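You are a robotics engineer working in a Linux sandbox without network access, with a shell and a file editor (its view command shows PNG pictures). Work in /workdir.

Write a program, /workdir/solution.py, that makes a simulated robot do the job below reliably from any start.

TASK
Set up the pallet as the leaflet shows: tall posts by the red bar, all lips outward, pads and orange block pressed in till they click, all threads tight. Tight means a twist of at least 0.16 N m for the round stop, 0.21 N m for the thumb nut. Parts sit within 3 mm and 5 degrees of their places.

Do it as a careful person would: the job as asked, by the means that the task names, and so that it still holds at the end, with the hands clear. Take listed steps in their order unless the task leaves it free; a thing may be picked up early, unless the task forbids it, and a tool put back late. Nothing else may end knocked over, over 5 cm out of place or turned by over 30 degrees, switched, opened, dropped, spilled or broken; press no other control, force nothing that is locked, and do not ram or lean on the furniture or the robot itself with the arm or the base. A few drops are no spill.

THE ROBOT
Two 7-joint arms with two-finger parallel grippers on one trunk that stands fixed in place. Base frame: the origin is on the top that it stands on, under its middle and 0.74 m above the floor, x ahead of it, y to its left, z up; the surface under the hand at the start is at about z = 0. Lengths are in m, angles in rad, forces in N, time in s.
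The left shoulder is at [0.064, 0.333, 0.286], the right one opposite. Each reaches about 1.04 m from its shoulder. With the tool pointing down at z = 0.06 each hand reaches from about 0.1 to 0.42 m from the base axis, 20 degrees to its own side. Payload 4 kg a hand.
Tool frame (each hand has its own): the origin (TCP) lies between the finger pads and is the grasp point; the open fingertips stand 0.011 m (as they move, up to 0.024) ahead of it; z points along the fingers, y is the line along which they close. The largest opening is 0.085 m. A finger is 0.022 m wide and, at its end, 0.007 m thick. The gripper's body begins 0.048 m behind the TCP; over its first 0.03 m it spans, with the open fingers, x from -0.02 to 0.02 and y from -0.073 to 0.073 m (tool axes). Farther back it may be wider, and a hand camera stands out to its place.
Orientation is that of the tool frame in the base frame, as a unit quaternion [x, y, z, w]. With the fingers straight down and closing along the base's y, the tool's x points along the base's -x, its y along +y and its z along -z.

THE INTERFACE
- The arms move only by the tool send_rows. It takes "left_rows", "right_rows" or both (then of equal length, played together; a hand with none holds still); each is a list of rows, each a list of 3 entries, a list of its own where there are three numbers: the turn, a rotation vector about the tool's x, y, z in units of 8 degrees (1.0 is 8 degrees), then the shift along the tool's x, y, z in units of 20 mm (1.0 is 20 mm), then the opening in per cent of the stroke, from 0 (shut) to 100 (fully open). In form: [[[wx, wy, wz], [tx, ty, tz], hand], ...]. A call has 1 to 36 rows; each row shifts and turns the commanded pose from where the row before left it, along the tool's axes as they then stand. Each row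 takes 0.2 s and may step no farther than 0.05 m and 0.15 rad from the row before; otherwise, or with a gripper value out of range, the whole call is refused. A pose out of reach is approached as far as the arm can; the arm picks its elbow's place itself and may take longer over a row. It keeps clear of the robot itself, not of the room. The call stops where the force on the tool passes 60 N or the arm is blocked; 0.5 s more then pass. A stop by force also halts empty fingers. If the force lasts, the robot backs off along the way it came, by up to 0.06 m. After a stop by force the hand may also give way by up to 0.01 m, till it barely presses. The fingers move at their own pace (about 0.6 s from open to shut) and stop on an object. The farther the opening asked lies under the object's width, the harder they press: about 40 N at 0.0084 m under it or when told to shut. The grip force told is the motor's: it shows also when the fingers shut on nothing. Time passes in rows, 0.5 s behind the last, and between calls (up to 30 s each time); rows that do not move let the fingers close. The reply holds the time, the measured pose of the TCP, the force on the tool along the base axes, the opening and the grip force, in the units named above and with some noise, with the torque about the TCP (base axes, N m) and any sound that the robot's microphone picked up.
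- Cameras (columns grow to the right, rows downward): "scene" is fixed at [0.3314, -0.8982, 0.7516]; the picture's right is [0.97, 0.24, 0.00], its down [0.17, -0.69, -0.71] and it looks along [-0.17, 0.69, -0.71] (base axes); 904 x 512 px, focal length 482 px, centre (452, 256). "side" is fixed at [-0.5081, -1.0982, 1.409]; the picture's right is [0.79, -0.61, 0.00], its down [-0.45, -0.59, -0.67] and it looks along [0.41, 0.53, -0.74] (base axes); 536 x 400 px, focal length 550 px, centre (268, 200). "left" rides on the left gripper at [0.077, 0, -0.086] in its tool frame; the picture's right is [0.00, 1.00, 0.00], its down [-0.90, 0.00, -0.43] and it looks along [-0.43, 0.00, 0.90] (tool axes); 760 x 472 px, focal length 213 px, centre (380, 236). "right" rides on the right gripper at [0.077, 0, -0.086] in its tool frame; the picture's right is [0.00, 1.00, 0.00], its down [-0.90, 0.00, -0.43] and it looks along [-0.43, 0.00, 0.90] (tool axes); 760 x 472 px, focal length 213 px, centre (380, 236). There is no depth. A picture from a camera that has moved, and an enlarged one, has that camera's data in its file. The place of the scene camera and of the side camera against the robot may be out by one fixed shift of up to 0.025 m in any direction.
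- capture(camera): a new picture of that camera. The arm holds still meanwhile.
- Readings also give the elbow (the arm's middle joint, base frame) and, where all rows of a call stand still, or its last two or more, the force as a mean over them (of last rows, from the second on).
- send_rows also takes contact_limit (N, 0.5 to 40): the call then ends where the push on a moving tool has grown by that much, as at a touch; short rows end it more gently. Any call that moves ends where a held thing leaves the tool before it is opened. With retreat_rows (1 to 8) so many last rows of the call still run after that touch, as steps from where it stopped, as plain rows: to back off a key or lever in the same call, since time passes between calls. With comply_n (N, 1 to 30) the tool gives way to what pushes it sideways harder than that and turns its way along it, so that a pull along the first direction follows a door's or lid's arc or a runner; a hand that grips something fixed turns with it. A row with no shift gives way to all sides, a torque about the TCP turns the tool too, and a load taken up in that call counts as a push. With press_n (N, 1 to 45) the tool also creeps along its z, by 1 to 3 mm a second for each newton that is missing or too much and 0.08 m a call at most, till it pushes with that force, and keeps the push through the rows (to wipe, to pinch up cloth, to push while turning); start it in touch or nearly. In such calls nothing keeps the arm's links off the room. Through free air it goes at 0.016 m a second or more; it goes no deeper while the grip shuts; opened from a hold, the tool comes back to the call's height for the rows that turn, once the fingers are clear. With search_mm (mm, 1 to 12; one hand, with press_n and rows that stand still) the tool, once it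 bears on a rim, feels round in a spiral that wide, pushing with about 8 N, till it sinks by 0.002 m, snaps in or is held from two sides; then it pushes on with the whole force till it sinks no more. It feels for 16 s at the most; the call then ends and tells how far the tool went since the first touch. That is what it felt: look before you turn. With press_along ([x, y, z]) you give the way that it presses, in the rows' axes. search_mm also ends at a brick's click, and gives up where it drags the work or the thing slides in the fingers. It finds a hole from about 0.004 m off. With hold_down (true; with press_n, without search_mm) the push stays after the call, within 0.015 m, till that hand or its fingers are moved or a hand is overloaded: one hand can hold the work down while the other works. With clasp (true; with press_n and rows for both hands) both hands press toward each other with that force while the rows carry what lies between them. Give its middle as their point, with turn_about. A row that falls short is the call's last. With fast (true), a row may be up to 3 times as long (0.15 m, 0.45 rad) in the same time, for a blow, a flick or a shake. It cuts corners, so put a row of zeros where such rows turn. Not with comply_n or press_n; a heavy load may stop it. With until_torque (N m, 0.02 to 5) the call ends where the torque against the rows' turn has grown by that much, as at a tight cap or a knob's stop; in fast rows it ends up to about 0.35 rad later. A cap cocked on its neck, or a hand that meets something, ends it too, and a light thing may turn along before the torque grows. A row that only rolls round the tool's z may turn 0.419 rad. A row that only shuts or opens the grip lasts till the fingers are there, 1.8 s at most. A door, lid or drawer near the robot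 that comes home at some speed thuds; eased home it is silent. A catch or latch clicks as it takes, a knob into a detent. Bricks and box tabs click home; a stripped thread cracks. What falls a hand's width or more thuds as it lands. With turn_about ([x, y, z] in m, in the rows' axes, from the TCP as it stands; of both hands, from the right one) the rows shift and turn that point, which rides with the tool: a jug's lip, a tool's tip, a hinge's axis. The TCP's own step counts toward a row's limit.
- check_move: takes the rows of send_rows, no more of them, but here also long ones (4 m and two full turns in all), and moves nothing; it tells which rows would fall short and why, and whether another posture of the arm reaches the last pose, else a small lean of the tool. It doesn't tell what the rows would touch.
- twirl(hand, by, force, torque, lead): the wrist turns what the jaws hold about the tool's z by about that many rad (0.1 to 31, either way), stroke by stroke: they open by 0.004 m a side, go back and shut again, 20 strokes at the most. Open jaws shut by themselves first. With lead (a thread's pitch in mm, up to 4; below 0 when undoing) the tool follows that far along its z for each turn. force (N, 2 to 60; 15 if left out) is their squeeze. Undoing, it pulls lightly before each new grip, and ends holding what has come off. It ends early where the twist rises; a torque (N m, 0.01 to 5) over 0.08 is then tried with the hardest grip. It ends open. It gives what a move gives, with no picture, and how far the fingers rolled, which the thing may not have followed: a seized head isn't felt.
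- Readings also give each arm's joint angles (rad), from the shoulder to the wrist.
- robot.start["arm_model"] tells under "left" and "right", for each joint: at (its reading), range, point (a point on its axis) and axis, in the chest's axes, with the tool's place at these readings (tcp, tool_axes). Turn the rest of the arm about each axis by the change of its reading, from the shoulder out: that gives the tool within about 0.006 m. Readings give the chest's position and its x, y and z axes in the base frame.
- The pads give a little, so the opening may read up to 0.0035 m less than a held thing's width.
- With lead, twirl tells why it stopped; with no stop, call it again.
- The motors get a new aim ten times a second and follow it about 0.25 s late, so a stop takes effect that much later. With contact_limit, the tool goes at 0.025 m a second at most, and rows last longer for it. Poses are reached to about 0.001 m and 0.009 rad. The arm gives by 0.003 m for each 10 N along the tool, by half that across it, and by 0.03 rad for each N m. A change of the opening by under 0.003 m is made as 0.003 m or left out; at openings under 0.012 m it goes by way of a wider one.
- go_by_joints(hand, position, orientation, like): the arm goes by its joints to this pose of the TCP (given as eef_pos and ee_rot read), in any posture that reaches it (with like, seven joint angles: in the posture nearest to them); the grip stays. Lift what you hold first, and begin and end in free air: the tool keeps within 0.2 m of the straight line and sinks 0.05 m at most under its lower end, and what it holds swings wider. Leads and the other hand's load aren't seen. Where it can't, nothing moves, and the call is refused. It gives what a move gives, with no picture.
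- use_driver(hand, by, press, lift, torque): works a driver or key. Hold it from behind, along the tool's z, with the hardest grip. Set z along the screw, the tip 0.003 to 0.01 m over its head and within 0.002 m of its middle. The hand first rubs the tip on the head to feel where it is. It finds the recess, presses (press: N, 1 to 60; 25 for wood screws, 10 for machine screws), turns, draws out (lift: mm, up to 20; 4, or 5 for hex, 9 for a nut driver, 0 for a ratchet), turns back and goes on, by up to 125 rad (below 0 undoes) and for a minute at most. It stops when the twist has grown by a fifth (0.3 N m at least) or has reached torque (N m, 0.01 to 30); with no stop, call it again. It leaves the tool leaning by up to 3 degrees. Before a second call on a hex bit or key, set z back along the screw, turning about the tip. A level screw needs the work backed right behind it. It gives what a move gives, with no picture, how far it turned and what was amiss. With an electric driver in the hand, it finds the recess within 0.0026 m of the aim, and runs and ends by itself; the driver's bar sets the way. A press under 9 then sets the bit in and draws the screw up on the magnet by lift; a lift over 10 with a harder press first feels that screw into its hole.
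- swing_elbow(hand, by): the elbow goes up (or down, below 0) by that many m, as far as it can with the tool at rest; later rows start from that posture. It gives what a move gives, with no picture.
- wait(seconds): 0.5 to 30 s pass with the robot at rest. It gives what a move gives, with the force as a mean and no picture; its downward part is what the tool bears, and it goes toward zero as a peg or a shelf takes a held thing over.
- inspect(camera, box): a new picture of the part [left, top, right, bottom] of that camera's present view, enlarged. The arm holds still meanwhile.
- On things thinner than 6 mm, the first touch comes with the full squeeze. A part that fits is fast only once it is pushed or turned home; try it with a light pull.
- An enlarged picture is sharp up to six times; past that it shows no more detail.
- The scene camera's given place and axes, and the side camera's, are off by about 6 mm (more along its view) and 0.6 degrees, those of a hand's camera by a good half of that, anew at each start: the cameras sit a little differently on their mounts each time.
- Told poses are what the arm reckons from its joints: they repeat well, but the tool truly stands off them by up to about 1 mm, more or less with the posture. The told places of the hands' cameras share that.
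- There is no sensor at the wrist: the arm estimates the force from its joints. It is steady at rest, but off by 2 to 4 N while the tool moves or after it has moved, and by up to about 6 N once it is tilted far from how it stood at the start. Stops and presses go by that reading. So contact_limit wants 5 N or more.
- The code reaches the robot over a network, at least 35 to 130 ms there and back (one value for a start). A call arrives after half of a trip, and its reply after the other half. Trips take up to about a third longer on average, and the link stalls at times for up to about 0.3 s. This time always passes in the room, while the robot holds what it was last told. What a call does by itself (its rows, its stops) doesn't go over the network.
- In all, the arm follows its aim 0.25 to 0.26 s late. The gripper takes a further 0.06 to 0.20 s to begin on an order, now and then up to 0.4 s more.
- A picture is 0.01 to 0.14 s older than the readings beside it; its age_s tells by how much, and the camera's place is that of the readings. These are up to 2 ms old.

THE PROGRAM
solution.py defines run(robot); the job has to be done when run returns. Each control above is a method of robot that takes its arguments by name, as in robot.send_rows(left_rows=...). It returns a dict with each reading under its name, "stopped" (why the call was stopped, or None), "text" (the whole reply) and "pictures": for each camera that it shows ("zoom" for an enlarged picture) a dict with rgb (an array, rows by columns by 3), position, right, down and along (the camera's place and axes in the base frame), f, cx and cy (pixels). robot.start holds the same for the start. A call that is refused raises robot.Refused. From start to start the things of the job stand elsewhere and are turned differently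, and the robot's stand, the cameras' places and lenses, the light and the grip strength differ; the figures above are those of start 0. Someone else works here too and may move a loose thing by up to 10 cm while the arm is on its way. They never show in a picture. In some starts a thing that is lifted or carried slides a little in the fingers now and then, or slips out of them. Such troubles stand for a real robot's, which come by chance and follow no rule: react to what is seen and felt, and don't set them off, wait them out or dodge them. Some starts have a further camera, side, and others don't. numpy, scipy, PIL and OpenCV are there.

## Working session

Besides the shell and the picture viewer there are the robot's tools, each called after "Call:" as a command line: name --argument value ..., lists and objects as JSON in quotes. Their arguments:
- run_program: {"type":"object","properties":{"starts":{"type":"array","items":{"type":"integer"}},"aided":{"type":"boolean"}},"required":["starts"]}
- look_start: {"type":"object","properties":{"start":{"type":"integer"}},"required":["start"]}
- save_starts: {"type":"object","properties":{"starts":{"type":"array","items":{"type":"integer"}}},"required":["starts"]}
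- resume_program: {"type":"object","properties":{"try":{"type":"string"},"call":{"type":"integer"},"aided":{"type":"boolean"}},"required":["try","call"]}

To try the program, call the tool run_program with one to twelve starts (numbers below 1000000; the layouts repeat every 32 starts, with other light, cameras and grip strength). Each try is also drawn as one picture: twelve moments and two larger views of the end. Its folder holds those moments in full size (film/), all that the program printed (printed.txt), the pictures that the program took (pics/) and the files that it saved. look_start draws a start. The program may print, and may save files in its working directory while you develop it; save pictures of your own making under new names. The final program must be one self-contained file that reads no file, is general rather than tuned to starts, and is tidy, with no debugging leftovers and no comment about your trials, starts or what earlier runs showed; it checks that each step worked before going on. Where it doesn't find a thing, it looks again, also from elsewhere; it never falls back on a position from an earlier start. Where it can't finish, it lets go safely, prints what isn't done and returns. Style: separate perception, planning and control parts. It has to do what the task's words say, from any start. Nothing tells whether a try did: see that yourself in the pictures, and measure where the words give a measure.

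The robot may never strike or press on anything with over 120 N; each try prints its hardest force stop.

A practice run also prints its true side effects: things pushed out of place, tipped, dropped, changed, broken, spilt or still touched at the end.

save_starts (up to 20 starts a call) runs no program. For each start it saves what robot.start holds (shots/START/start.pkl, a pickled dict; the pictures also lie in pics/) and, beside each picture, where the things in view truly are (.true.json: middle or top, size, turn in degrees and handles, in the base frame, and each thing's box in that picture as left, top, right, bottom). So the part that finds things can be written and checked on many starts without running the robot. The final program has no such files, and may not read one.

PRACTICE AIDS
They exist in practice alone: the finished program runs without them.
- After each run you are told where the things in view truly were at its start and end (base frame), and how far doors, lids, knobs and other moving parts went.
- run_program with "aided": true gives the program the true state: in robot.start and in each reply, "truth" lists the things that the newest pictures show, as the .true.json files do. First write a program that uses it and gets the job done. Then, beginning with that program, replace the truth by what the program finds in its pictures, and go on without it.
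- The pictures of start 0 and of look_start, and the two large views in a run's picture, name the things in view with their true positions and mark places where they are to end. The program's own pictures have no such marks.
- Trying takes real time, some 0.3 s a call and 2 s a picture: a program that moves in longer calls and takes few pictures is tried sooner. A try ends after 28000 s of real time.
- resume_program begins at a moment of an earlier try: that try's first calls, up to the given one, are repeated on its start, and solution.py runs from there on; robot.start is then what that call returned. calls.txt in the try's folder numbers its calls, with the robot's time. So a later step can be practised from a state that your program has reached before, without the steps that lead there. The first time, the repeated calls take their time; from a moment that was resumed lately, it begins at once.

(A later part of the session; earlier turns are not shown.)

```bash
cd /workdir && cat src/52_handle.py src/53_job.py
```

```text
HARDEST = 60


@dataclass
class Load:
    """A part in a hand; grasp holds the tool's pose in the part's frame as it was last seen."""
    arm: Arm
    thing: Thing
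    grasp: Grasps

    @property
    def width(self):
        return self.grasp.widths[0] * MM

    @property
    def pose(self):
        return self.arm.tool @ inverse(self.grasp.poses[0])

    def tool_for(self, T):
        return T @ self.grasp.poses[0]


class Handler:
    """The hands' skills: each checks that it worked, and raises Trouble if it did not."""

    def __init__(self, driver, lookout):
        self.driver, self.lookout, self.scene = driver, lookout, driver.scene
        self.load = None

    def pick(self, thing, reach, grasp):
        driver, arm, width, planned = self.driver, reach.arm, grasp.widths[0] * MM, thing.pose
        driver.take_turn(arm)
        driver.grip(arm, width + SLACK_MM * MM)
        driver.travel(arm, reach.drawn_back)
        self.lookout.confirm(arm, thing)
        away, turned = thing.shape.difference(thing.pose, planned)
        if away > 3 * MM or turned > 0.12:
            raise Trouble(f"the {thing.kind} has shifted")
        tool = thing.pose @ inverse(planned) @ reach.tool
        driver.glide(arm, tool @ pose(-0.035 * Z), 0.05)
        stopped = driver.glide(arm, tool, 0.025, contact_limit=9)
        log("descent", stopped, (twist_between(tool, arm.tool) * 1e3).round(1), arm.force)
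        if np.linalg.norm((tool - arm.tool)[:3, 3]) > 2.5 * MM:
            self._withdraw(arm)
            self.lookout.lose(thing)
        if not stopped:
            driver.aim(arm, tool)
        held = inverse(thing.pose) @ arm.tool
        driver.grip(arm, 0)
        log("gripped", thing.kind, round(arm.gap * 1e3, 1), arm.force, LAST[0][arm.side + "_finger_force"])
        self.load = Load(arm, thing, replace(grasp, poses=held[None]))
        if abs(arm.gap + MM - width) > 3.5 * MM:
            self.let_go()
            self.lookout.lose(thing)
        thing.base = None
        driver.glide(arm, shifted(arm.tool, 0.016 * Z), 0.03)
        self._still_held(driver.glide(arm, shifted(tool, RISE * Z)))
        self._look_at_load()

    def _withdraw(self, arm, by=BACK_OFF):
        self.driver.glide(arm, arm.tool @ pose(-by * Z), 0.06)

    def let_go(self, back_off=BACK_OFF):
        load, self.load = self.load, None
        load.thing.pose = load.pose
        self.driver.grip(load.arm, load.arm.gap + 0.5 * SLACK_MM * MM)
        self.driver.grip(load.arm, load.width + SLACK_MM * MM)
        self._withdraw(load.arm, back_off)

    def _still_held(self, stopped=None):
        load = self.load
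        load.thing.pose = load.pose
        if stopped:
            log("stopped", stopped, load.arm.gap)
            self.driver.settle()
        if load.arm.gap < 2 * MM:
            self.load = None
            self.lookout.lose(load.thing)
        if abs(load.arm.gap + MM - load.width) > 5 * MM:
            self.dump()

    def dump(self):
        """Lowers a part that is held in an unknown way till it touches the bench, and leaves it there."""
        load, self.load = self.load, None
        driver, arm, thing = self.driver, load.arm, load.thing
        hanging = rod((0, 0, 0), (0, 0, 0.02 + 1.6 * thing.shape.radius), 0.7 * thing.shape.radius, 1).skin(0.01)
        posture = plan_dump(self.scene, arm, thing)
        try:
            driver.glide(arm, shifted(arm.tool, max(DUMP_HEIGHT - arm.tool[2, 3], 0) * Z))
            if posture is not None:
                driver.travel(arm, posture, np.concatenate([hand_skin(round(arm.gap / MM), 0.012), hanging]), [thing])
                driver.glide(arm, shifted(arm.tool, (0.032 - arm.tool[2, 3]) * Z), 0.012, contact_limit=5)
        finally:
            log("dumped at", eul(arm.tool))
            driver.grip(arm, 0.06)
            thing.pose = pose(arm.tool[:3, 3])
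            self._withdraw(arm)
            self.lookout.lose(thing)

    def _look_at_load(self, *also):
        """Finds how the part now sits in the fingers; gives the picture, which also takes in the given points."""
        load, thing = self.load, self.load.thing
        self.driver.settle()
        self._still_held()
        view = self.driver.picture(load.arm, np.concatenate([thing.corners, *also]))
        T, score = in_hand(thing, load.arm.tool, load.arm.gap, view, self.scene)
        log("in hand", round(score, 2), view.number, (twist_between(inverse(load.arm.tool) @ thing.pose @ pose(axes=(inverse(thing.pose) @ load.arm.tool)[:3, :3]), inverse(load.arm.tool) @ T @ pose(axes=(inverse(thing.pose) @ load.arm.tool)[:3, :3])) * 1e3).round(1), round(load.arm.gap * 1e3, 1))
        if score < 0.45:
            self.dump()
        thing.pose = T
        load.grasp = replace(load.grasp, poses=(inverse(T) @ load.arm.tool)[None])
        return view

    def _carry(self, posture):
        load = self.load
        part = apply(inverse(load.grasp.poses[0]), load.thing.shape.solids.skin(0.008))
        try:
            self.driver.travel(load.arm, posture, np.concatenate([hand_skin(int(load.grasp.widths[0]), 0.012), part]), [load.thing])
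        finally:
            self._still_held()

    def _bring(self, reach):
        """Carries the part to over where the reach sets it; gives that pose, or None if it has slid meanwhile."""
        load = self.load
        before = load.grasp.poses[0]
        self._carry(reach.raised)
        self._look_at_load()
        away, turned = load.thing.shape.difference(inverse(before), inverse(load.grasp.poses[0]))
        return reach.tool @ inverse(before) if away < 1.5 * MM and turned < 0.08 else None

    def hand_over(self, handover):
        """Gives the part to the other hand, unless it has slid on the way there."""
        driver, load, thing = self.driver, self.load, self.load.thing
        arm, grasp, width = handover.taker.arm, handover.grasp, handover.grasp.widths[0] * MM
        if self._bring(handover.giver) is None:
            return
        driver.grip(arm, width + SLACK_MM * MM)
        driver.travel(arm, handover.taker.drawn_back)
        driver.glide(arm, thing.pose @ grasp.poses[0] @ pose(-0.04 * Z), 0.06)
        self._look_at_load()
        view = driver.picture(arm, thing.corners)
        T, score = track(thing, view, self.scene, OFFERED, frame(thing.middle - view.eye, view.pose[:3, 1]))
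        log("offered", round(score, 2), view.number, (twist_between(thing.pose, T) * 1e3).round(1))
        tool = T @ grasp.poses[0]
        clear = score > 0.5 and hands_apart(load.grasp, grasp) > 1.5 * MM
        if clear and not driver.glide(arm, tool, 0.02, contact_limit=9):
            driver.aim(arm, tool)
            driver.grip(arm, 0)
        log("taken", round(arm.gap * 1e3, 1), (twist_between(tool, arm.tool) * 1e3).round(1), arm.force, load.arm.force)
        if abs(arm.gap + MM - width) > 3.5 * MM:
            driver.grip(arm, width + SLACK_MM * MM)
            self._withdraw(arm, HANDS_OFF)
            driver.park(arm)
            return
        self.let_go(HANDS_OFF)
        self.load = Load(arm, thing, replace(grasp, poses=(inverse(T) @ tool)[None]))
        driver.take_turn(arm)
        self._look_at_load()

    def put_down(self, reach):
        """Sets the part on the bench; tells whether it did."""
        driver, arm, thing = self.driver, reach.arm, self.load.thing
        T = self._bring(reach)
        if T is None:
            return False
        tool = self.load.tool_for(T)
        driver.glide(arm, shifted(tool, 0.012 * Z))
        self._still_held(driver.glide(arm, tool, 0.012, contact_limit=6))
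        log("put", (twist_between(tool, arm.tool) * 1e3).round(1), arm.force)
        self.let_go()
        thing.pose = shifted(thing.pose, -thing.corners[:, 2].min() * Z)
        self.lookout.confirm(arm, thing)
        return True

    def insert(self, reach, base, seat):
        """Puts the part into its seat on the base and lets go; tells whether it did."""
        driver, arm, load, thing = self.driver, reach.arm, self.load, self.load.thing
        kind, before = KINDS[thing.kind], base.pose
        T = self._bring(reach)
        if T is None:
            return False
        seat = thing.shape.twin_near(seat, inverse(before) @ T)
        around = apply(seat, ring(0.075, 0, 8)) * (1, 1, 0) - (base.pose[2, 3] - DECK_TOP) * Z
        goal = self.lookout.locate(base, driver.picture(arm, apply(base.pose, around))) @ seat
        hover = (kind.entry + 5) * MM * Z
        try:
            for _ in range(3):
                self._still_held(driver.glide(arm, shifted(load.tool_for(goal), hover), 0.06))
                view = self._look_at_load(apply(base.pose, around))
                goal = self.lookout.locate(base, view) @ seat
                driver.aim(arm, shifted(load.tool_for(goal), hover - 2.5 * MM * Z))
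                if self._lower(goal, kind):
                    self.let_go()
                    return True
            raise Trouble(f"the {thing.kind} does not go in")
        finally:
            if self.load:
                driver.glide(arm, shifted(arm.tool, 0.04 * Z))

    def _lower(self, goal, kind):
        """Presses the part down, feeling for the hole if need be; tells whether it went in."""
        driver, arm, load = self.driver, self.load.arm, self.load
        bias, driver.heard = float(np.clip(arm.force[2], -4, 6)), ""

        def press(force, **options):
            for _ in range(6):
                z = arm.tool[2, 3]
                stopped = driver.press(arm, force + bias, **options)
                self._still_held(stopped)
                log("press", force, options, "off", ((load.pose - goal)[:3, 3] * 1e3).round(1), arm.force, driver.heard, stopped)
                if z - arm.tool[2, 3] < 0.5 * MM or arm.force[2] > 0.8 * force + bias or options:
                    break
            return (load.pose - goal)[2, 3] / MM - kind.sunk

        if press(7) > 1 and press(9, search_mm=4) > 3.5 and not driver.clicked:
            return False
        heights = [press(force) for force in (20, 30) if kind.clicks and not driver.clicked]
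        return not heights or driver.clicked or heights[-1] < 1

    def push_home(self, thing):
        """Presses on a part with the shut fingers; gives how far its top then is over where it was thought to be."""
        driver, reach = self.driver, plan_push(self.scene, thing)
        if reach is None:
            raise Trouble(f"the {thing.kind} cannot be pressed")
        arm = reach.arm
        driver.take_turn(arm)
        driver.grip(arm, 0)
        driver.travel(arm, reach.raised)
        driver.glide(arm, shifted(reach.tool, 0.008 * Z), 0.06)
        for force in (8, 22, 35):
            if force < 30 or not driver.clicked:
                driver.press(arm, force, 10)
                log("push", force, ((arm.tool - reach.tool)[:3, 3] * 1e3).round(1), arm.force, driver.heard)
        over = (arm.tool - reach.tool)[2, 3]
        self._withdraw(arm)
        return over

    def height_over(self, arm, thing, base, seat):
        """How far a part stands over its seat, if it is on it at all; the scene follows."""
        around = apply(base.pose @ seat, ring(0.075, 0, 8)) * (1, 1, 0) + DECK_TOP * Z
        view = self.driver.picture(arm, np.concatenate([around, thing.corners]))
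        goal = self.lookout.locate(base, view) @ seat
        T, score = on_seat(thing, goal, view, self.scene)
        log("on seat", thing.kind, round(score, 2), view.number, (twist_between(goal, T) * 1e3).round(1))
        if score < 0.5:
            self.lookout.lose(thing)
        height = max((T - goal)[2, 3], 0)
        thing.pose = base.pose @ shifted(seat, height * Z)
        return height, goal

    def screw(self, thing, base, seat):
        """Turns a part down its stud till it is tight; gives the arm that did."""
        driver, kind = self.driver, KINDS[thing.kind]
        plan = plan_turning(self.scene, thing, base.pose @ seat)
        if plan is None:
            raise Trouble(f"the {thing.kind} cannot be turned")
        arm, posture, tool, stroke = plan
        grip = inverse(base.pose @ seat) @ tool
        driver.take_turn(arm)
        driver.grip(arm, (kind.pinches[0][1] + 16) * MM)
        driver.travel(arm, posture)
        height, goal = self.height_over(arm, thing, base, seat)
        tool, proof = goal @ grip, kind.tight + 0.09
        driver.glide(arm, shifted(tool, 0.04 * Z))
        driver.glide(arm, tool, 0.025, contact_limit=9)
        driver.aim(arm, tool)

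        def bears(torque, force, angle, longest):
            """Turns by up to that angle; tells whether the twist then rose to the torque."""
            by = min(stroke, longest)
            for _ in range(int(angle / by) + 1):
                stopped = driver.twirl(arm, by=by, force=force, torque=torque, lead=kind.pitch)
                log("twirl", str(stopped)[:26], torque, force, ((arm.tool - tool)[:3, 3] * 1e3).round(1), round(angle_between(arm.tool, tool), 2), round(arm.gap * 1e3, 1), driver.heard)
                if arm.gap < 0.01:
                    break
                driver.glide(arm, tool, 0.05)
                if "rose to the torque" in str(stopped):
                    return True
            return False

        bears(proof, 18, 2 * np.pi * height / (kind.pitch * MM), np.inf)
        tight = bears(proof, HARDEST, 5 * np.pi, 1.3)
        if tight:
            bears(2 * proof, HARDEST, 2, 1.1)
        self._withdraw(arm)
        if not tight:
            raise Trouble(f"the {thing.kind} does not get tight")
        return arm


# The leaflet's steps: the kind of part and its seat on the deck (mm, and the turn that puts a lip outward).
DECK_STEPS = [("block", (-8, 0, 0), 0), ("bar", (-128, 0, 10), 0), ("nut", (-128, 28, 20), 0), ("nut", (-128, -28, 20), 0),
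              ("stop", (112, 0, 0), 0), ("tall post", (-68, 56, 0), 0), ("tall post", (-68, -56, 0), np.pi),
              ("short post", (52, 56, 0), 0), ("short post", (52, -56, 0), np.pi)]
PAD_SEATS = {"tall post": pose((0, -3 * MM, 52 * MM)), "short post": pose((0, -3 * MM, 30 * MM))}


class Job:
    """Works through the leaflet's steps, and sets right what goes wrong on the way."""

    def __init__(self, robot):
        self.driver = Driver(robot)
        self.scene, self.lookout = self.driver.scene, Lookout(self.driver)
        self.handler = Handler(self.driver, self.lookout)

    def todo(self):
        """The parts that are not mounted."""
        return [name for name, kind in KINDS.items()
                for _ in range(kind.count - sum(bool(thing.base) for thing in self.scene.of_kind(name)))]

    def do(self):
        self._survey()
        for _ in range(2 * len(self.todo())):
            if self.todo():
                self._step(*self._next_step())

    def _next_step(self):
        """The first seat that is still to be filled: the kind of part, what it goes on, and its pose on that."""
        scene = self.scene
        steps = [(kind, scene.deck, pose(np.array(place) * MM, rot(angle * Z))) for kind, place, angle in DECK_STEPS]
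        steps += [("pad", post, seat) for kind, seat in PAD_SEATS.items() for post in scene.of_kind(kind)]
        return next(step for step in steps if not any(thing.base for thing in self._seated(*step)))

    def _survey(self):
        for _ in range(2):
            try:
                return self.lookout.survey()
            except Trouble as trouble:
                log("TROUBLE survey", trouble)
                self.lookout.forget()
        self.lookout.survey()

    def _step(self, kind, base, seat):
        """Mounts one part, unless an earlier step turns out to be undone."""
        shunned, unsure, jammed, todo = [], None, False, self.todo()
        self.driver.heard = ""
        log("=====", kind)
        for _ in range(16):
            try:
                self._unload()
                if unsure is not None:
                    self.lookout.review(unsure)
                    unsure = None
                if self.todo() != todo:
                    return
                seated = [] if jammed else self._seated(kind, base, seat)
                thing = seated[0] if seated else self._move(kind, base, seat, shunned)
                jammed = False
                if thing and self._fasten(thing, base, seat):
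                    return
                if thing:
                    jammed = not KINDS[kind].pitch
                    self.lookout.lose(thing)
            except Trouble as trouble:
                log("TROUBLE", kind, trouble)
                unsure = unsure if trouble.place is None else trouble.place
        raise Trouble(f"the {kind} could not be mounted")

    def _seated(self, kind, base, seat):
        """The parts that stand on that seat."""
        offsets = {thing: thing.shape.difference(thing.pose, base.pose @ seat) for thing in self.scene.of_kind(kind)}
        return [thing for thing, (away, turned) in offsets.items() if away < (KINDS[kind].sunk + 4) * MM and turned < 0.15]

    def _move(self, kind, base, seat, shunned):
        """Picks a part up and takes it one leg of its route; gives it if it is then on the seat."""
        route, (reach, grasp, _) = next_leg(self.scene, kind, base.pose @ seat, shunned)
        shunned.append((reach.arm, reach.tool))
        self.handler.pick(route.thing, reach, grasp)
        for _ in range(6):
            load = self.handler.load
            reach, is_seat = route.second_leg(load.arm, load.grasp)
            if reach is None:
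                break
            if isinstance(reach, Handover):
                self.handler.hand_over(reach)
            elif self.handler.insert(reach, base, seat) if is_seat else self.handler.put_down(reach):
                return load.thing if is_seat else None
        raise Trouble(f"the {kind} cannot be set down as it is held")

    def _fasten(self, thing, base, seat):
        """Screws or presses a part home on its seat; tells whether it then is."""
        driver, handler, kind = self.driver, self.handler, KINDS[thing.kind]
        height, _ = handler.height_over(driver.working, thing, base, seat)
        if kind.pitch:
            height, _ = handler.height_over(handler.screw(thing, base, seat), thing, base, seat)
        elif kind.clicks and not driver.clicked or height > 1.5 * MM:
            felt = height + handler.push_home(thing)
            height = max(felt, handler.height_over(driver.working, thing, base, seat)[0])
        if height > 2.2 * MM and not (kind.clicks and driver.clicked):
            return False
        thing.pose, thing.base = base.pose @ thing.shape.twin_near(seat, inverse(base.pose) @ thing.pose), base
        return True

    def _unload(self):
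        """Sets down whatever is still held."""
        for attempt in range(4):
            load = self.handler.load
            if load:
                reach, _ = Route(self.scene, load.thing, None).second_leg(load.arm, load.grasp)
                if reach is None or attempt == 3:
                    self.handler.dump()
                self.handler.put_down(reach)

    def clear(self):
        """Lets go, and takes both hands away."""
        with contextlib.suppress(Trouble):
            self._unload()
        with contextlib.suppress(Trouble):
            if self.handler.load:
                self.handler.dump()
        for arm in self.driver.arms:
            with contextlib.suppress(Trouble):
                self.driver.park(arm)


def run(robot):
    job = Job(robot)
    for work in (job.do, job.clear):
        try:
            work()
        except (Trouble, robot.Refused) as trouble:
            print(f"Stopped: {trouble}.")
    print(f"Not mounted: {', '.join(job.todo())}." if job.todo() else "The pallet is set up.")
```

```bash
cd /workdir && cat src/50_control.py src/51_survey.py src/32_scene.py
```

```text
# =============================================================================
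# Control
# =============================================================================

class Trouble(Exception):
    """A step did not go as planned; place is where things may no longer be as the scene has them."""

    def __init__(self, what, place=None):
        super().__init__(what)
        self.place = place


class Driver:
    """Moves the arms, takes their pictures, and keeps their state up to date."""

    def __init__(self, robot):
        self.robot, self.rng = robot, np.random.default_rng(0)
        start = robot.start
        self.arms = [Arm(side, Kinematics(start["arm_model"][side], np.array(start["chest position"]))) for side in SIDES]
        self.scene = Scene(self.arms)
        self.asked = {arm: STROKE for arm in self.arms}
        self.mounts = {name: Mount() for name in start["pictures"]}
        self.heard, self.settled, self.working = "", True, None
        self._read(start)
        self.first_views = {name: self._view(name, picture) for name, picture in start["pictures"].items()}

    def _read(self, reply):
        for arm in self.arms:
            arm.q = np.array(reply[f"{arm.side}_joint angles"])
            arm.tool = pose(reply[f"{arm.side}_eef_pos"], Rotation.from_quat(reply[f"{arm.side}_ee_rot"]).as_matrix())
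            arm.gap = reply[f"{arm.side}_finger_gap"]
            arm.force = np.array(reply.get(f"{arm.side}_mean force", reply[f"{arm.side}_force"]))
        self.heard += str(reply.get("heard", ""))
        self.settled = False
        return reply.get("stopped")

    @property
    def clicked(self):
        return "snap" in self.heard or "click" in self.heard

    def _view(self, camera, picture):
        screens = self.scene.robot()
        return View(picture, self.mounts[camera], screens[screens.distances(np.array([picture["position"]]))[:, 0] > 0.008])

    def settle(self):
        if not self.settled:
            self._read(self.robot.wait(seconds=0.5))
            self.settled = True

    def pixels(self, arm, points):
        """Where points lie in the whole picture of a hand's camera."""
        lens = self.first_views[arm.side]
        local = apply(inverse(arm.tool @ CAMERA @ lens.mount.error), points)
        return lens.centre + lens.f * local[:, :2] / np.maximum(local[:, 2:], 0.01)

    def zoom(self, arm, pixels, spare=8):
        """An enlarged picture that takes in those pixels."""
        self.settle()
        size = self.first_views[arm.side].size
        low, high = np.clip(pixels.min(0) - spare, 0, size), np.clip(pixels.max(0) + spare, 0, size)
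        half = size / 2 * max(((high - low) / size).max(), 1 / 6)
        middle = np.clip((low + high) / 2, half, size - half)
        corners = np.round(np.concatenate([middle - half, middle + half])).astype(int).tolist()
        return self._view(arm.side, self.robot.inspect(camera=arm.side, box=corners)["pictures"]["zoom"])

    def picture(self, arm, points):
        self.settle()
        return self.zoom(arm, self.pixels(arm, points))

    def row(self, arm, step=np.eye(4)):
        return [(Rotation.from_matrix(step[:3, :3]).as_rotvec() / np.radians(8)).tolist(), (step[:3, 3] / 0.02).tolist(),
                float(np.clip(100 * self.asked[arm] / STROKE, 0, 100))]

    def rows(self, arm, start, end, speed):
        count = max(np.linalg.norm((end - start)[:3, 3]) / (0.2 * speed), angle_between(start, end) / 0.13)
        way = between(start, end, np.linspace(0, 1, int(count) + 2))
        return [self.row(arm, step) for step in inverse(way[:-1]) @ way[1:]]

    def send(self, arm, rows, **options):
        """Plays the rows, and tells why they were stopped, if they were."""
        for k in range(0, len(rows), 36):
            stopped = self._read(self.robot.send_rows(**{f"{arm.side}_rows": rows[k:k + 36]}, **options))
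            if stopped:
                return stopped
        return None

    def glide(self, arm, target, speed=0.1, **options):
        return self.send(arm, self.rows(arm, arm.tool, target, speed), **options)

    def aim(self, arm, target):
        """Takes up the last bit of the way to a pose."""
        for _ in range(2):
            if np.linalg.norm((target - arm.tool)[:3, 3]) > 0.3 * MM or angle_between(arm.tool, target) > 0.006:
                self.glide(arm, target, 0.03)

    def press(self, arm, force, rows=8, **options):
        """Presses straight down."""
        stopped = self.send(arm, [self.row(arm)] * rows, press_n=force, press_along=(-arm.tool[2, :3]).tolist(), **options)
        if "passed its limit" in str(stopped):
            raise Trouble(f"the {arm.side} hand was knocked", arm.tool[:3, 3])
        return stopped

    def twirl(self, arm, **options):
        stopped = self._read(self.robot.twirl(hand=arm.side, **options))
        self.asked[arm] = arm.gap
        return stopped

    def grip(self, arm, gap):
        self.asked[arm] = gap
        self.send(arm, [self.row(arm)])

    def travel(self, arm, goal, points=None, load=()):
        """Goes by the joints to a posture, round whatever is in the way."""
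        points = hand_skin(round(arm.gap / MM), 0.012) if points is None else points
        target = arm.kinematics.forward(goal[None])[0]
        for attempt in range(5):
            way = self.scene.space(arm, *load).path(goal, points, self.rng, laden=bool(load) and not attempt)
            if way and all(self._hop(arm, posture) for posture in way):
                return
            log("off the way", way is None)
            if attempt and not way:
                break
            if np.linalg.norm((target - arm.tool)[:3, 3]) < 5 * MM and angle_between(target, arm.tool) < 0.03:
                return
        raise Trouble(f"no way for the {arm.side} arm")

    def _hop(self, arm, goal):
        """One straight move of the joints, halved till the tool keeps near its line; tells whether it got there."""
        tools = arm.kinematics.forward(np.linspace(arm.q, goal, 9))
        places = tools[:, :3, 3]
        if (np.linalg.norm(places - np.linspace(places[0], places[-1], 9), axis=1).max() > 0.08
                or places[:, 2].min() < places[[0, -1], 2].min() - 0.02 or np.abs(goal - arm.q)[:6].max() > 1.5):
            return self._hop(arm, (arm.q + goal) / 2) and self._hop(arm, goal)
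        log("from", arm.q.round(2), "to", goal.round(2))
        try:
            stopped = self._read(self.robot.go_by_joints(
                hand=arm.side, position=places[-1].tolist(), like=goal.tolist(),
                orientation=Rotation.from_matrix(tools[-1, :3, :3]).as_quat().tolist()))
        except self.robot.Refused:
            log("refused", arm.side, arm.q.round(2), goal.round(2), eul(arm.tool), eul(tools[-1]))
            stopped = self._trace(arm, goal)
        log("hop", arm.side, "dq", np.abs(arm.q - goal).max().round(2), "dp", (np.linalg.norm(arm.tool[:3, 3] - places[-1]) * 1e3).round(1), (arm.q - goal).round(1), stopped)
        if stopped:
            raise Trouble(f"the {arm.side} arm was stopped: {stopped}", arm.tool[:3, 3])
        return np.abs(arm.q - goal).max() < 0.35

    def _trace(self, arm, goal):
        """Leads the tool by rows along the way that a straight move of the joints would take."""
        way = arm.kinematics.forward(np.linspace(arm.q, goal, int(np.abs(goal - arm.q).sum() / 0.08) + 2))
        return self.send(arm, [row for a, b in zip([arm.tool, *way[1:]], way[1:]) for row in self.rows(arm, a, b, 0.2)])

    def park(self, arm):
        """Takes an arm up and out of the way."""
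        if np.abs(arm.q[:6] - PARKED).max() > 0.3:
            space, up = self.scene.space(arm), shifted(arm.tool, np.array([0, 0.03, 0.06])[:, None] * Z)
            room = space.hand_room(up, hand_skin(round(arm.gap / MM), 0.012))
            if arm.tool[2, 3] < 0.13 and len(space.glide(arm.q, up)) == 3 and room.min() >= min(room[0], 0.01):
                self.glide(arm, up[-1])
            self.travel(arm, arm.parked().q)

    def take_turn(self, arm):
        for other in self.arms:
            if other is not arm:
                self.park(other)
        self.working = arm

    def stand(self, arms, targets, earlier, distance, **options):
        """Takes the camera of one of the arms to where it sees the targets well, and tells which."""
        choices = [choice for arm in arms for choice in stances(self.scene, arm, targets, earlier, distance, self.rng, **options)]
        for _, arm, posture in sorted(choices, key=lambda choice: -choice[0] * (1.6 if choice[1] is self.working else 1)):
            try:
                self.take_turn(arm)
                self.travel(arm, posture)
                self.settle()
                return arm
            except Trouble as trouble:
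                log("stand", trouble)
        raise Trouble("no place to look from")


class Lookout:
    """Finds the things on the bench with the hands' cameras, and keeps the scene true."""

    def __init__(self, driver):
        self.driver, self.scene = driver, driver.scene

    def survey(self):
        """Finds the room, the large things and then every part."""
        driver, scene = self.driver, self.scene
        scene.bench = find_bench(list(driver.first_views.values()))
        for arm in driver.arms:
            driver.glide(arm, shifted(arm.tool, max(scene.unexplored + 0.05 - arm.tool[2, 3], 0) * Z))
        ground, views = scene.ground(0.05, 0.04), []
        for arm in driver.arms:
            self._overlook([arm], ground, views, 3)
        scene.bench, scene.doubt = fit(BENCH_TOP, scene.bench, views, (40, 25, 15, 8), LEVEL, doubt=2 * MM)[0], 0.01
        self._add_large(["leaflet"], views)
        self._add_large(["deck"], views)
        scene.unexplored = 0.1
        self._calibrate(views)
        self._add_large(["pad board", "post holder"], views)
        self._complete(scene.ground(0.005, 0.01), views)

    def forget(self):
        """Drops all that a survey has found."""
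        for arm in self.driver.arms:
            with contextlib.suppress(Trouble):
                self.driver.park(arm)
        self.scene.forget()
        for mount in self.driver.mounts.values():
            mount.error = np.eye(4)

    def _overlook(self, arms, ground, views, count, distance=0.5):
        """Adds views of the ground from some places, each in enlarged quarters."""
        for _ in range(count):
            arm = self.driver.stand(arms, ground, views, distance)
            size = self.driver.first_views[arm.side].size
            pixels = self.driver.pixels(arm, ground)
            pixels = pixels[((pixels > 0) & (pixels < size)).all(1)]
            quarters = (pixels > size / 2) @ (1, 2) * (np.ptp(pixels, axis=0) > 0.55 * size).any()
            views += [self.driver.zoom(arm, pixels[quarters == k], 25) for k in range(4) if (quarters == k).sum() > 4]

    def _add_large(self, kinds, views):
        for _ in range(4):
            while kinds:
                thing = max((find_large(kind, views, self.scene) for kind in kinds), key=lambda t: t.score * t.shape.radius)
                log("large", thing.kind, round(thing.score, 2), eul(thing.pose))
                if thing.score < 0.36:
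                    break
                self.scene.things.append(thing)
                kinds.remove(thing.kind)
            if not kinds:
                return
            self._overlook(self.driver.arms, thing.corners[::4] * (1, 1, 0), views, 1)
            self._overlook(self.driver.arms, self.scene.ground(0.05, 0.04), views, 1)
        raise Trouble(f"the {kinds[0]} was not found")

    def _calibrate(self, views):
        """Learns how each hand's camera sits, from the deck as it looks from several sides."""
        driver, deck = self.driver, self.scene.deck
        targets = apply(deck.pose, DECK.points[DECK.points[:, 2] > -MM][::12]) + MM * Z
        for arm in sorted(driver.arms, key=lambda arm: arm is not driver.working):
            close = []
            for _ in range(4):
                driver.stand([arm], targets, close, 0.26, variety=0.7)
                close.append(driver.picture(arm, deck.corners))
            deck.pose, score = fit(DECK, deck.pose, close, (9, 6, 4, 3, 2, 1.2, 0.8, 0.6), (0.02, 0.02, 0.7 * MM, 0.001, 0.001, 0.5),
                                   doubt=0.35 * MM, mount=driver.mounts[arm.side])
            log("calibrated", eul(deck.pose), round(score, 2), (twist_between(np.eye(4), driver.mounts[arm.side].error) * 1e3).round(1))
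            if score < 0.6:
                raise Trouble("the deck does not look as it should")
            deck.pose = pose((*deck.pose[:2, 3], DECK_TOP), frame(Z, deck.pose[:3, 1]))
            views += close

    def _complete(self, ground, views):
        """Finds the parts that are missing from the scene: on that ground, then anywhere."""
        scene = self.scene
        for attempt in range(7):
            spots = find_spots(scene.missing(), ground, views, scene, attempt)
            log("spots", [(s.colour, (s.place * 1e3).round().astype(int).tolist()) for s in spots])
            self._study(spots)
            views += [view for spot in spots for view in spot.views]
            self._identify([spot for spot in spots if len(spot.views) >= 2], max(SURE - 0.06 * attempt, 0.58))
            if not scene.missing():
                scene.unexplored = 0
                return
            if attempt:
                ground = scene.ground(0.005, 0.01)
            self._overlook(self.driver.arms, ground[::len(ground) // 300 + 1], views, 2, 0.4)
        raise Trouble(f"not found: {', '.join(scene.missing())}")

    def _study(self, spots):
        """Takes close views of each spot from several sides."""
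        for _ in range(4 + len(spots)):
            wanted = [spot for spot in spots if len(spot.views) < 3]
            if not wanted:
                break
            earlier = [view for spot in wanted for view in spot.views]
            arm = self.driver.stand(self.driver.arms, np.array([spot.place for spot in wanted]), earlier, 0.3)
            eye = (arm.tool @ CAMERA)[:3, 3]
            screens = self.scene.screens() + self.scene.robot()
            screens = screens[screens.distances(eye[None])[:, 0] > 0.008]
            for spot in spots:
                size = max(shape.radius for shape in SHAPES.values() if shape.colour == spot.colour)
                around = spot.place + np.concatenate([ring(size, 0, 8), [size * Z, 0 * Z]])
                pixels = self.driver.pixels(arm, around)
                if (len(spot.views) < 5 and np.linalg.norm(spot.place - eye) < 0.42 and screens.hide(around, eye).mean() < 0.35
                        and self.driver.first_views[arm.side].inside(pixels).mean() > 0.7):
                    spot.views.append(self.driver.zoom(arm, pixels))

    def _identify(self, spots, least):
        """Adds the parts that lie at the spots to the scene, the surest first."""
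        scene, found = self.scene, []
        for spot in spots:
            kinds = [kind for kind in dict.fromkeys(scene.missing()) if SHAPES[kind].colour == spot.colour]
            found.append(recognise(spot, kinds, scene))
            log("found", found[-1].kind, round(found[-1].score, 2), eul(found[-1].pose), [v.number for v in spot.views])
        for thing in sorted(found, key=by_score, reverse=True):
            if thing.score > least and thing.kind in scene.missing() and scene.bulk().distance(thing.middle[None])[0] > 0:
                scene.things.append(thing)

    def review(self, place):
        """Looks over the surroundings of a place, and finds again whatever has left its own."""
        driver, scene = self.driver, self.scene
        for arm in driver.arms:
            driver.park(arm)
        scene.unexplored = 0.1
        ground, views = scene.around(place, 0.22), []
        self._overlook(driver.arms, ground[::len(ground) // 200 + 1], views, 2, 0.38)
        for thing in [thing for thing in scene.things if thing.kind in LARGE]:
            if unmatched(thing, views, scene):
                self._find_again(thing, views)
        for thing in [thing for thing in scene.things if thing.kind in KINDS]:
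            if unmatched(thing, views, scene) if thing.base else any(gone(thing, view, scene) for view in views):
                log("gone", thing.kind)
                scene.remove(thing)
        self._complete(ground, views)

    def _find_again(self, thing, views):
        """Finds a large thing that has been moved, with what is mounted on it."""
        scene = self.scene
        load = [thing] + [other for other in scene.things if thing is scene.deck and other.base]
        scene.things[:] = [other for other in scene.things if other not in load]
        try:
            self._add_large([thing.kind], views)
            T = scene.things.pop().pose
        finally:
            scene.things += load
        scene.move(thing, T)

    def confirm(self, arm, thing):
        """From close by, checks that nothing has been moved, and finds a part's pose exactly."""
        driver, scene = self.driver, self.scene
        whole = driver.zoom(arm, np.array([(0, 0), driver.first_views[arm.side].size]))
        missed = [other for other in scene.things if other.kind in KINDS and not other.base and gone(other, whole, scene)]
        if missed:
            self.lose(missed[0])
        view = driver.picture(arm, thing.corners)
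        T, score = track(thing, view, scene, RESTING)
        log("confirm", thing.kind, round(score, 2), view.number, (twist_between(thing.pose, T) * 1e3).round(1))
        if score < 0.6:
            self.lose(thing)
        thing.pose = T

    def lose(self, thing):
        if thing.kind in KINDS:
            self.scene.remove(thing)
        raise Trouble(f"the {thing.kind} is not where it was", thing.middle)

    def locate(self, base, view):
        """The pose of the deck or of a post on it as that view shows it; the scene follows."""
        scene, deck = self.scene, self.scene.deck
        T, score = max((track(deck, view, scene, STANDING, reach=reach) for reach in (2, 6)), key=lambda found: found[1])
        log("locate deck", round(score, 2), view.number, (twist_between(deck.pose, T) * 1e3).round(1))
        if score < 0.5:
            self.lose(deck)
        scene.move(deck, T)
        seen = T
        if base is not deck:
            seen, score = track(base, view, scene, MOUNTED, reach=2)
            log("locate post", round(score, 2), (twist_between(base.pose, seen) * 1e3).round(1))
        scene.move(deck, pose((*T[:2, 3], DECK_TOP), frame(Z, T[:3, 1])))
        if score < 0.45:
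            self.lose(base)
        return seen


def ground_grid(low, high, cell, z=0.0):
    xs, ys = (np.arange(a, b, cell) for a, b in zip(low, high))
    return np.stack(np.broadcast_arrays(xs[:, None], ys[None], z), -1)


def find_bench(views):
    """The bench's frame: its green top gives the place, and the beige walls on two sides the way round."""
    cell, grid = 0.01, ground_grid((-1.5, -1.5), (1.501, 1.501), 0.01)
    points = grid.reshape(-1, 3)
    green = np.max([np.where(view.sees(points), view.shade("bench", view.project(points)[0]), -1)
                    for view in views], 0).reshape(grid.shape[:2])
    evidence = np.where(green < 0, 0, 1.15 * green - 0.15).astype(np.float32)
    found = []
    for yaw in np.radians(np.arange(-90, 90, 1.5)):
        turned = cv2.warpAffine(evidence, cv2.getRotationMatrix2D((150, 150), -np.degrees(yaw), 1), evidence.shape)
        sums = cv2.blur(turned, tuple(int(round(2 * half / cell)) | 1 for half in BENCH[::-1]))
        best = np.unravel_index(sums.argmax(), sums.shape)
        found.append((sums[best], turn(Z, yaw) @ pose(grid[best])))
    bench = max(found, key=lambda item: item[0])[1]

    around = ground_grid(-BENCH - 0.3, BENCH + 0.3, 0.03).reshape(-1, 3)
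    beyond = np.abs(around[:, :2]) - BENCH
    around = around[(beyond.max(1) > 0.07) & (beyond.min(1) < 0)]
    walled = np.where((around[:, :2] > BENCH).any(1), 1, -1)
    around = apply(bench, around)
    votes = 0
    for view in views:
        greenness, warmth, _ = view.sample(view.tint(), view.project(around)[0]).T
        votes += (view.sees(around) * (greenness < -0.1) * walled * np.clip(warmth - 0.07, -0.1, 0.1)).sum()
    return bench if votes > 0 else bench @ turn(Z, np.pi)


@dataclass(eq=False)
class Thing:
    """Something on the bench; base is what it has been mounted on."""
    kind: str
    shape: Shape
    pose: np.ndarray
    score: float = 1.0
    base: "Thing" = None

    @property
    def middle(self):
        return apply(self.pose, self.shape.middle[None])[0]

    @property
    def solids(self):
        return self.shape.solids.moved(self.pose)

    @property
    def bulk(self):
        return self.shape.bulk.moved(self.pose)

    @property
    def corners(self):
        return apply(self.pose, self.shape.corners)


class Scene:
    """All that is known about the room.

    doubt is how far the bench may be off, and unexplored the height that unknown things may reach up to.
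    """

    def __init__(self, arms):
        self.arms, self.trunk = arms, trunk_solids([arm.kinematics.shoulder for arm in arms])
        self.forget()

    def forget(self):
        self.things, self.bench, self.doubt, self.unexplored = [], np.eye(4), 0.035, 0.27

    def of_kind(self, kind):
        return [thing for thing in self.things if thing.kind == kind]

    @property
    def deck(self):
        return self.of_kind("deck")[0]

    def move(self, thing, T):
        """Gives a thing a new pose, and takes along what is mounted on it."""
        for other in self.things:
            if other.base is thing:
                self.move(other, T @ inverse(thing.pose) @ other.pose)
        thing.pose = T

    def remove(self, thing):
        """Strikes a thing out, with what is mounted on it."""
        self.things[:] = [other for other in self.things if thing not in (other, other.base)]

    def missing(self):
        return [name for name, kind in KINDS.items() for _ in range(kind.count - len(self.of_kind(name)))]

    def bulk(self, *without):
        return joined(thing.bulk for thing in self.things if thing not in without)

    def screens(self, *without):
        """What the things surely hide from view."""
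        return joined(thing.solids for thing in self.things if thing not in without).grown(-MM)

    def coloured(self, colour):
        return joined(thing.solids for thing in self.things if thing.shape.colour == colour)

    def robot(self):
        """The robot as it now stands in the way of the cameras."""
        return self.trunk + joined(arm.links() + hand(max(arm.gap - 3 * MM, 0)).moved(arm.tool) for arm in self.arms)

    def space(self, arm, *without, parked=False):
        top = box((*-BENCH - 0.03, -0.1), (*BENCH + 0.03, self.unexplored), 1)
        others = joined((other.parked() if parked else other).bulk() for other in self.arms if other is not arm)
        standing = ROOM.grown(self.doubt).moved(self.bench) + self.trunk + others + self.bulk(*without)
        return Space(arm, self.bench, top.moved(self.bench), standing)

    def around(self, place, radius, cell=0.005):
        ground = self.ground(cell, 0.01)
        return ground[np.linalg.norm((ground - place)[:, :2], axis=1) < radius]

    def ground(self, cell, border=0.0):
        """Places on the bench that the arms can get at."""
        cells = apply(self.bench, ground_grid(border - BENCH, BENCH - border, cell).reshape(-1, 3))
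        reach = np.min([np.linalg.norm((cells - arm.kinematics.shoulder)[:, :2], axis=1) for arm in self.arms], 0)
        return cells[(reach < 0.8) & (self.trunk.distance(cells) > 0)]
```

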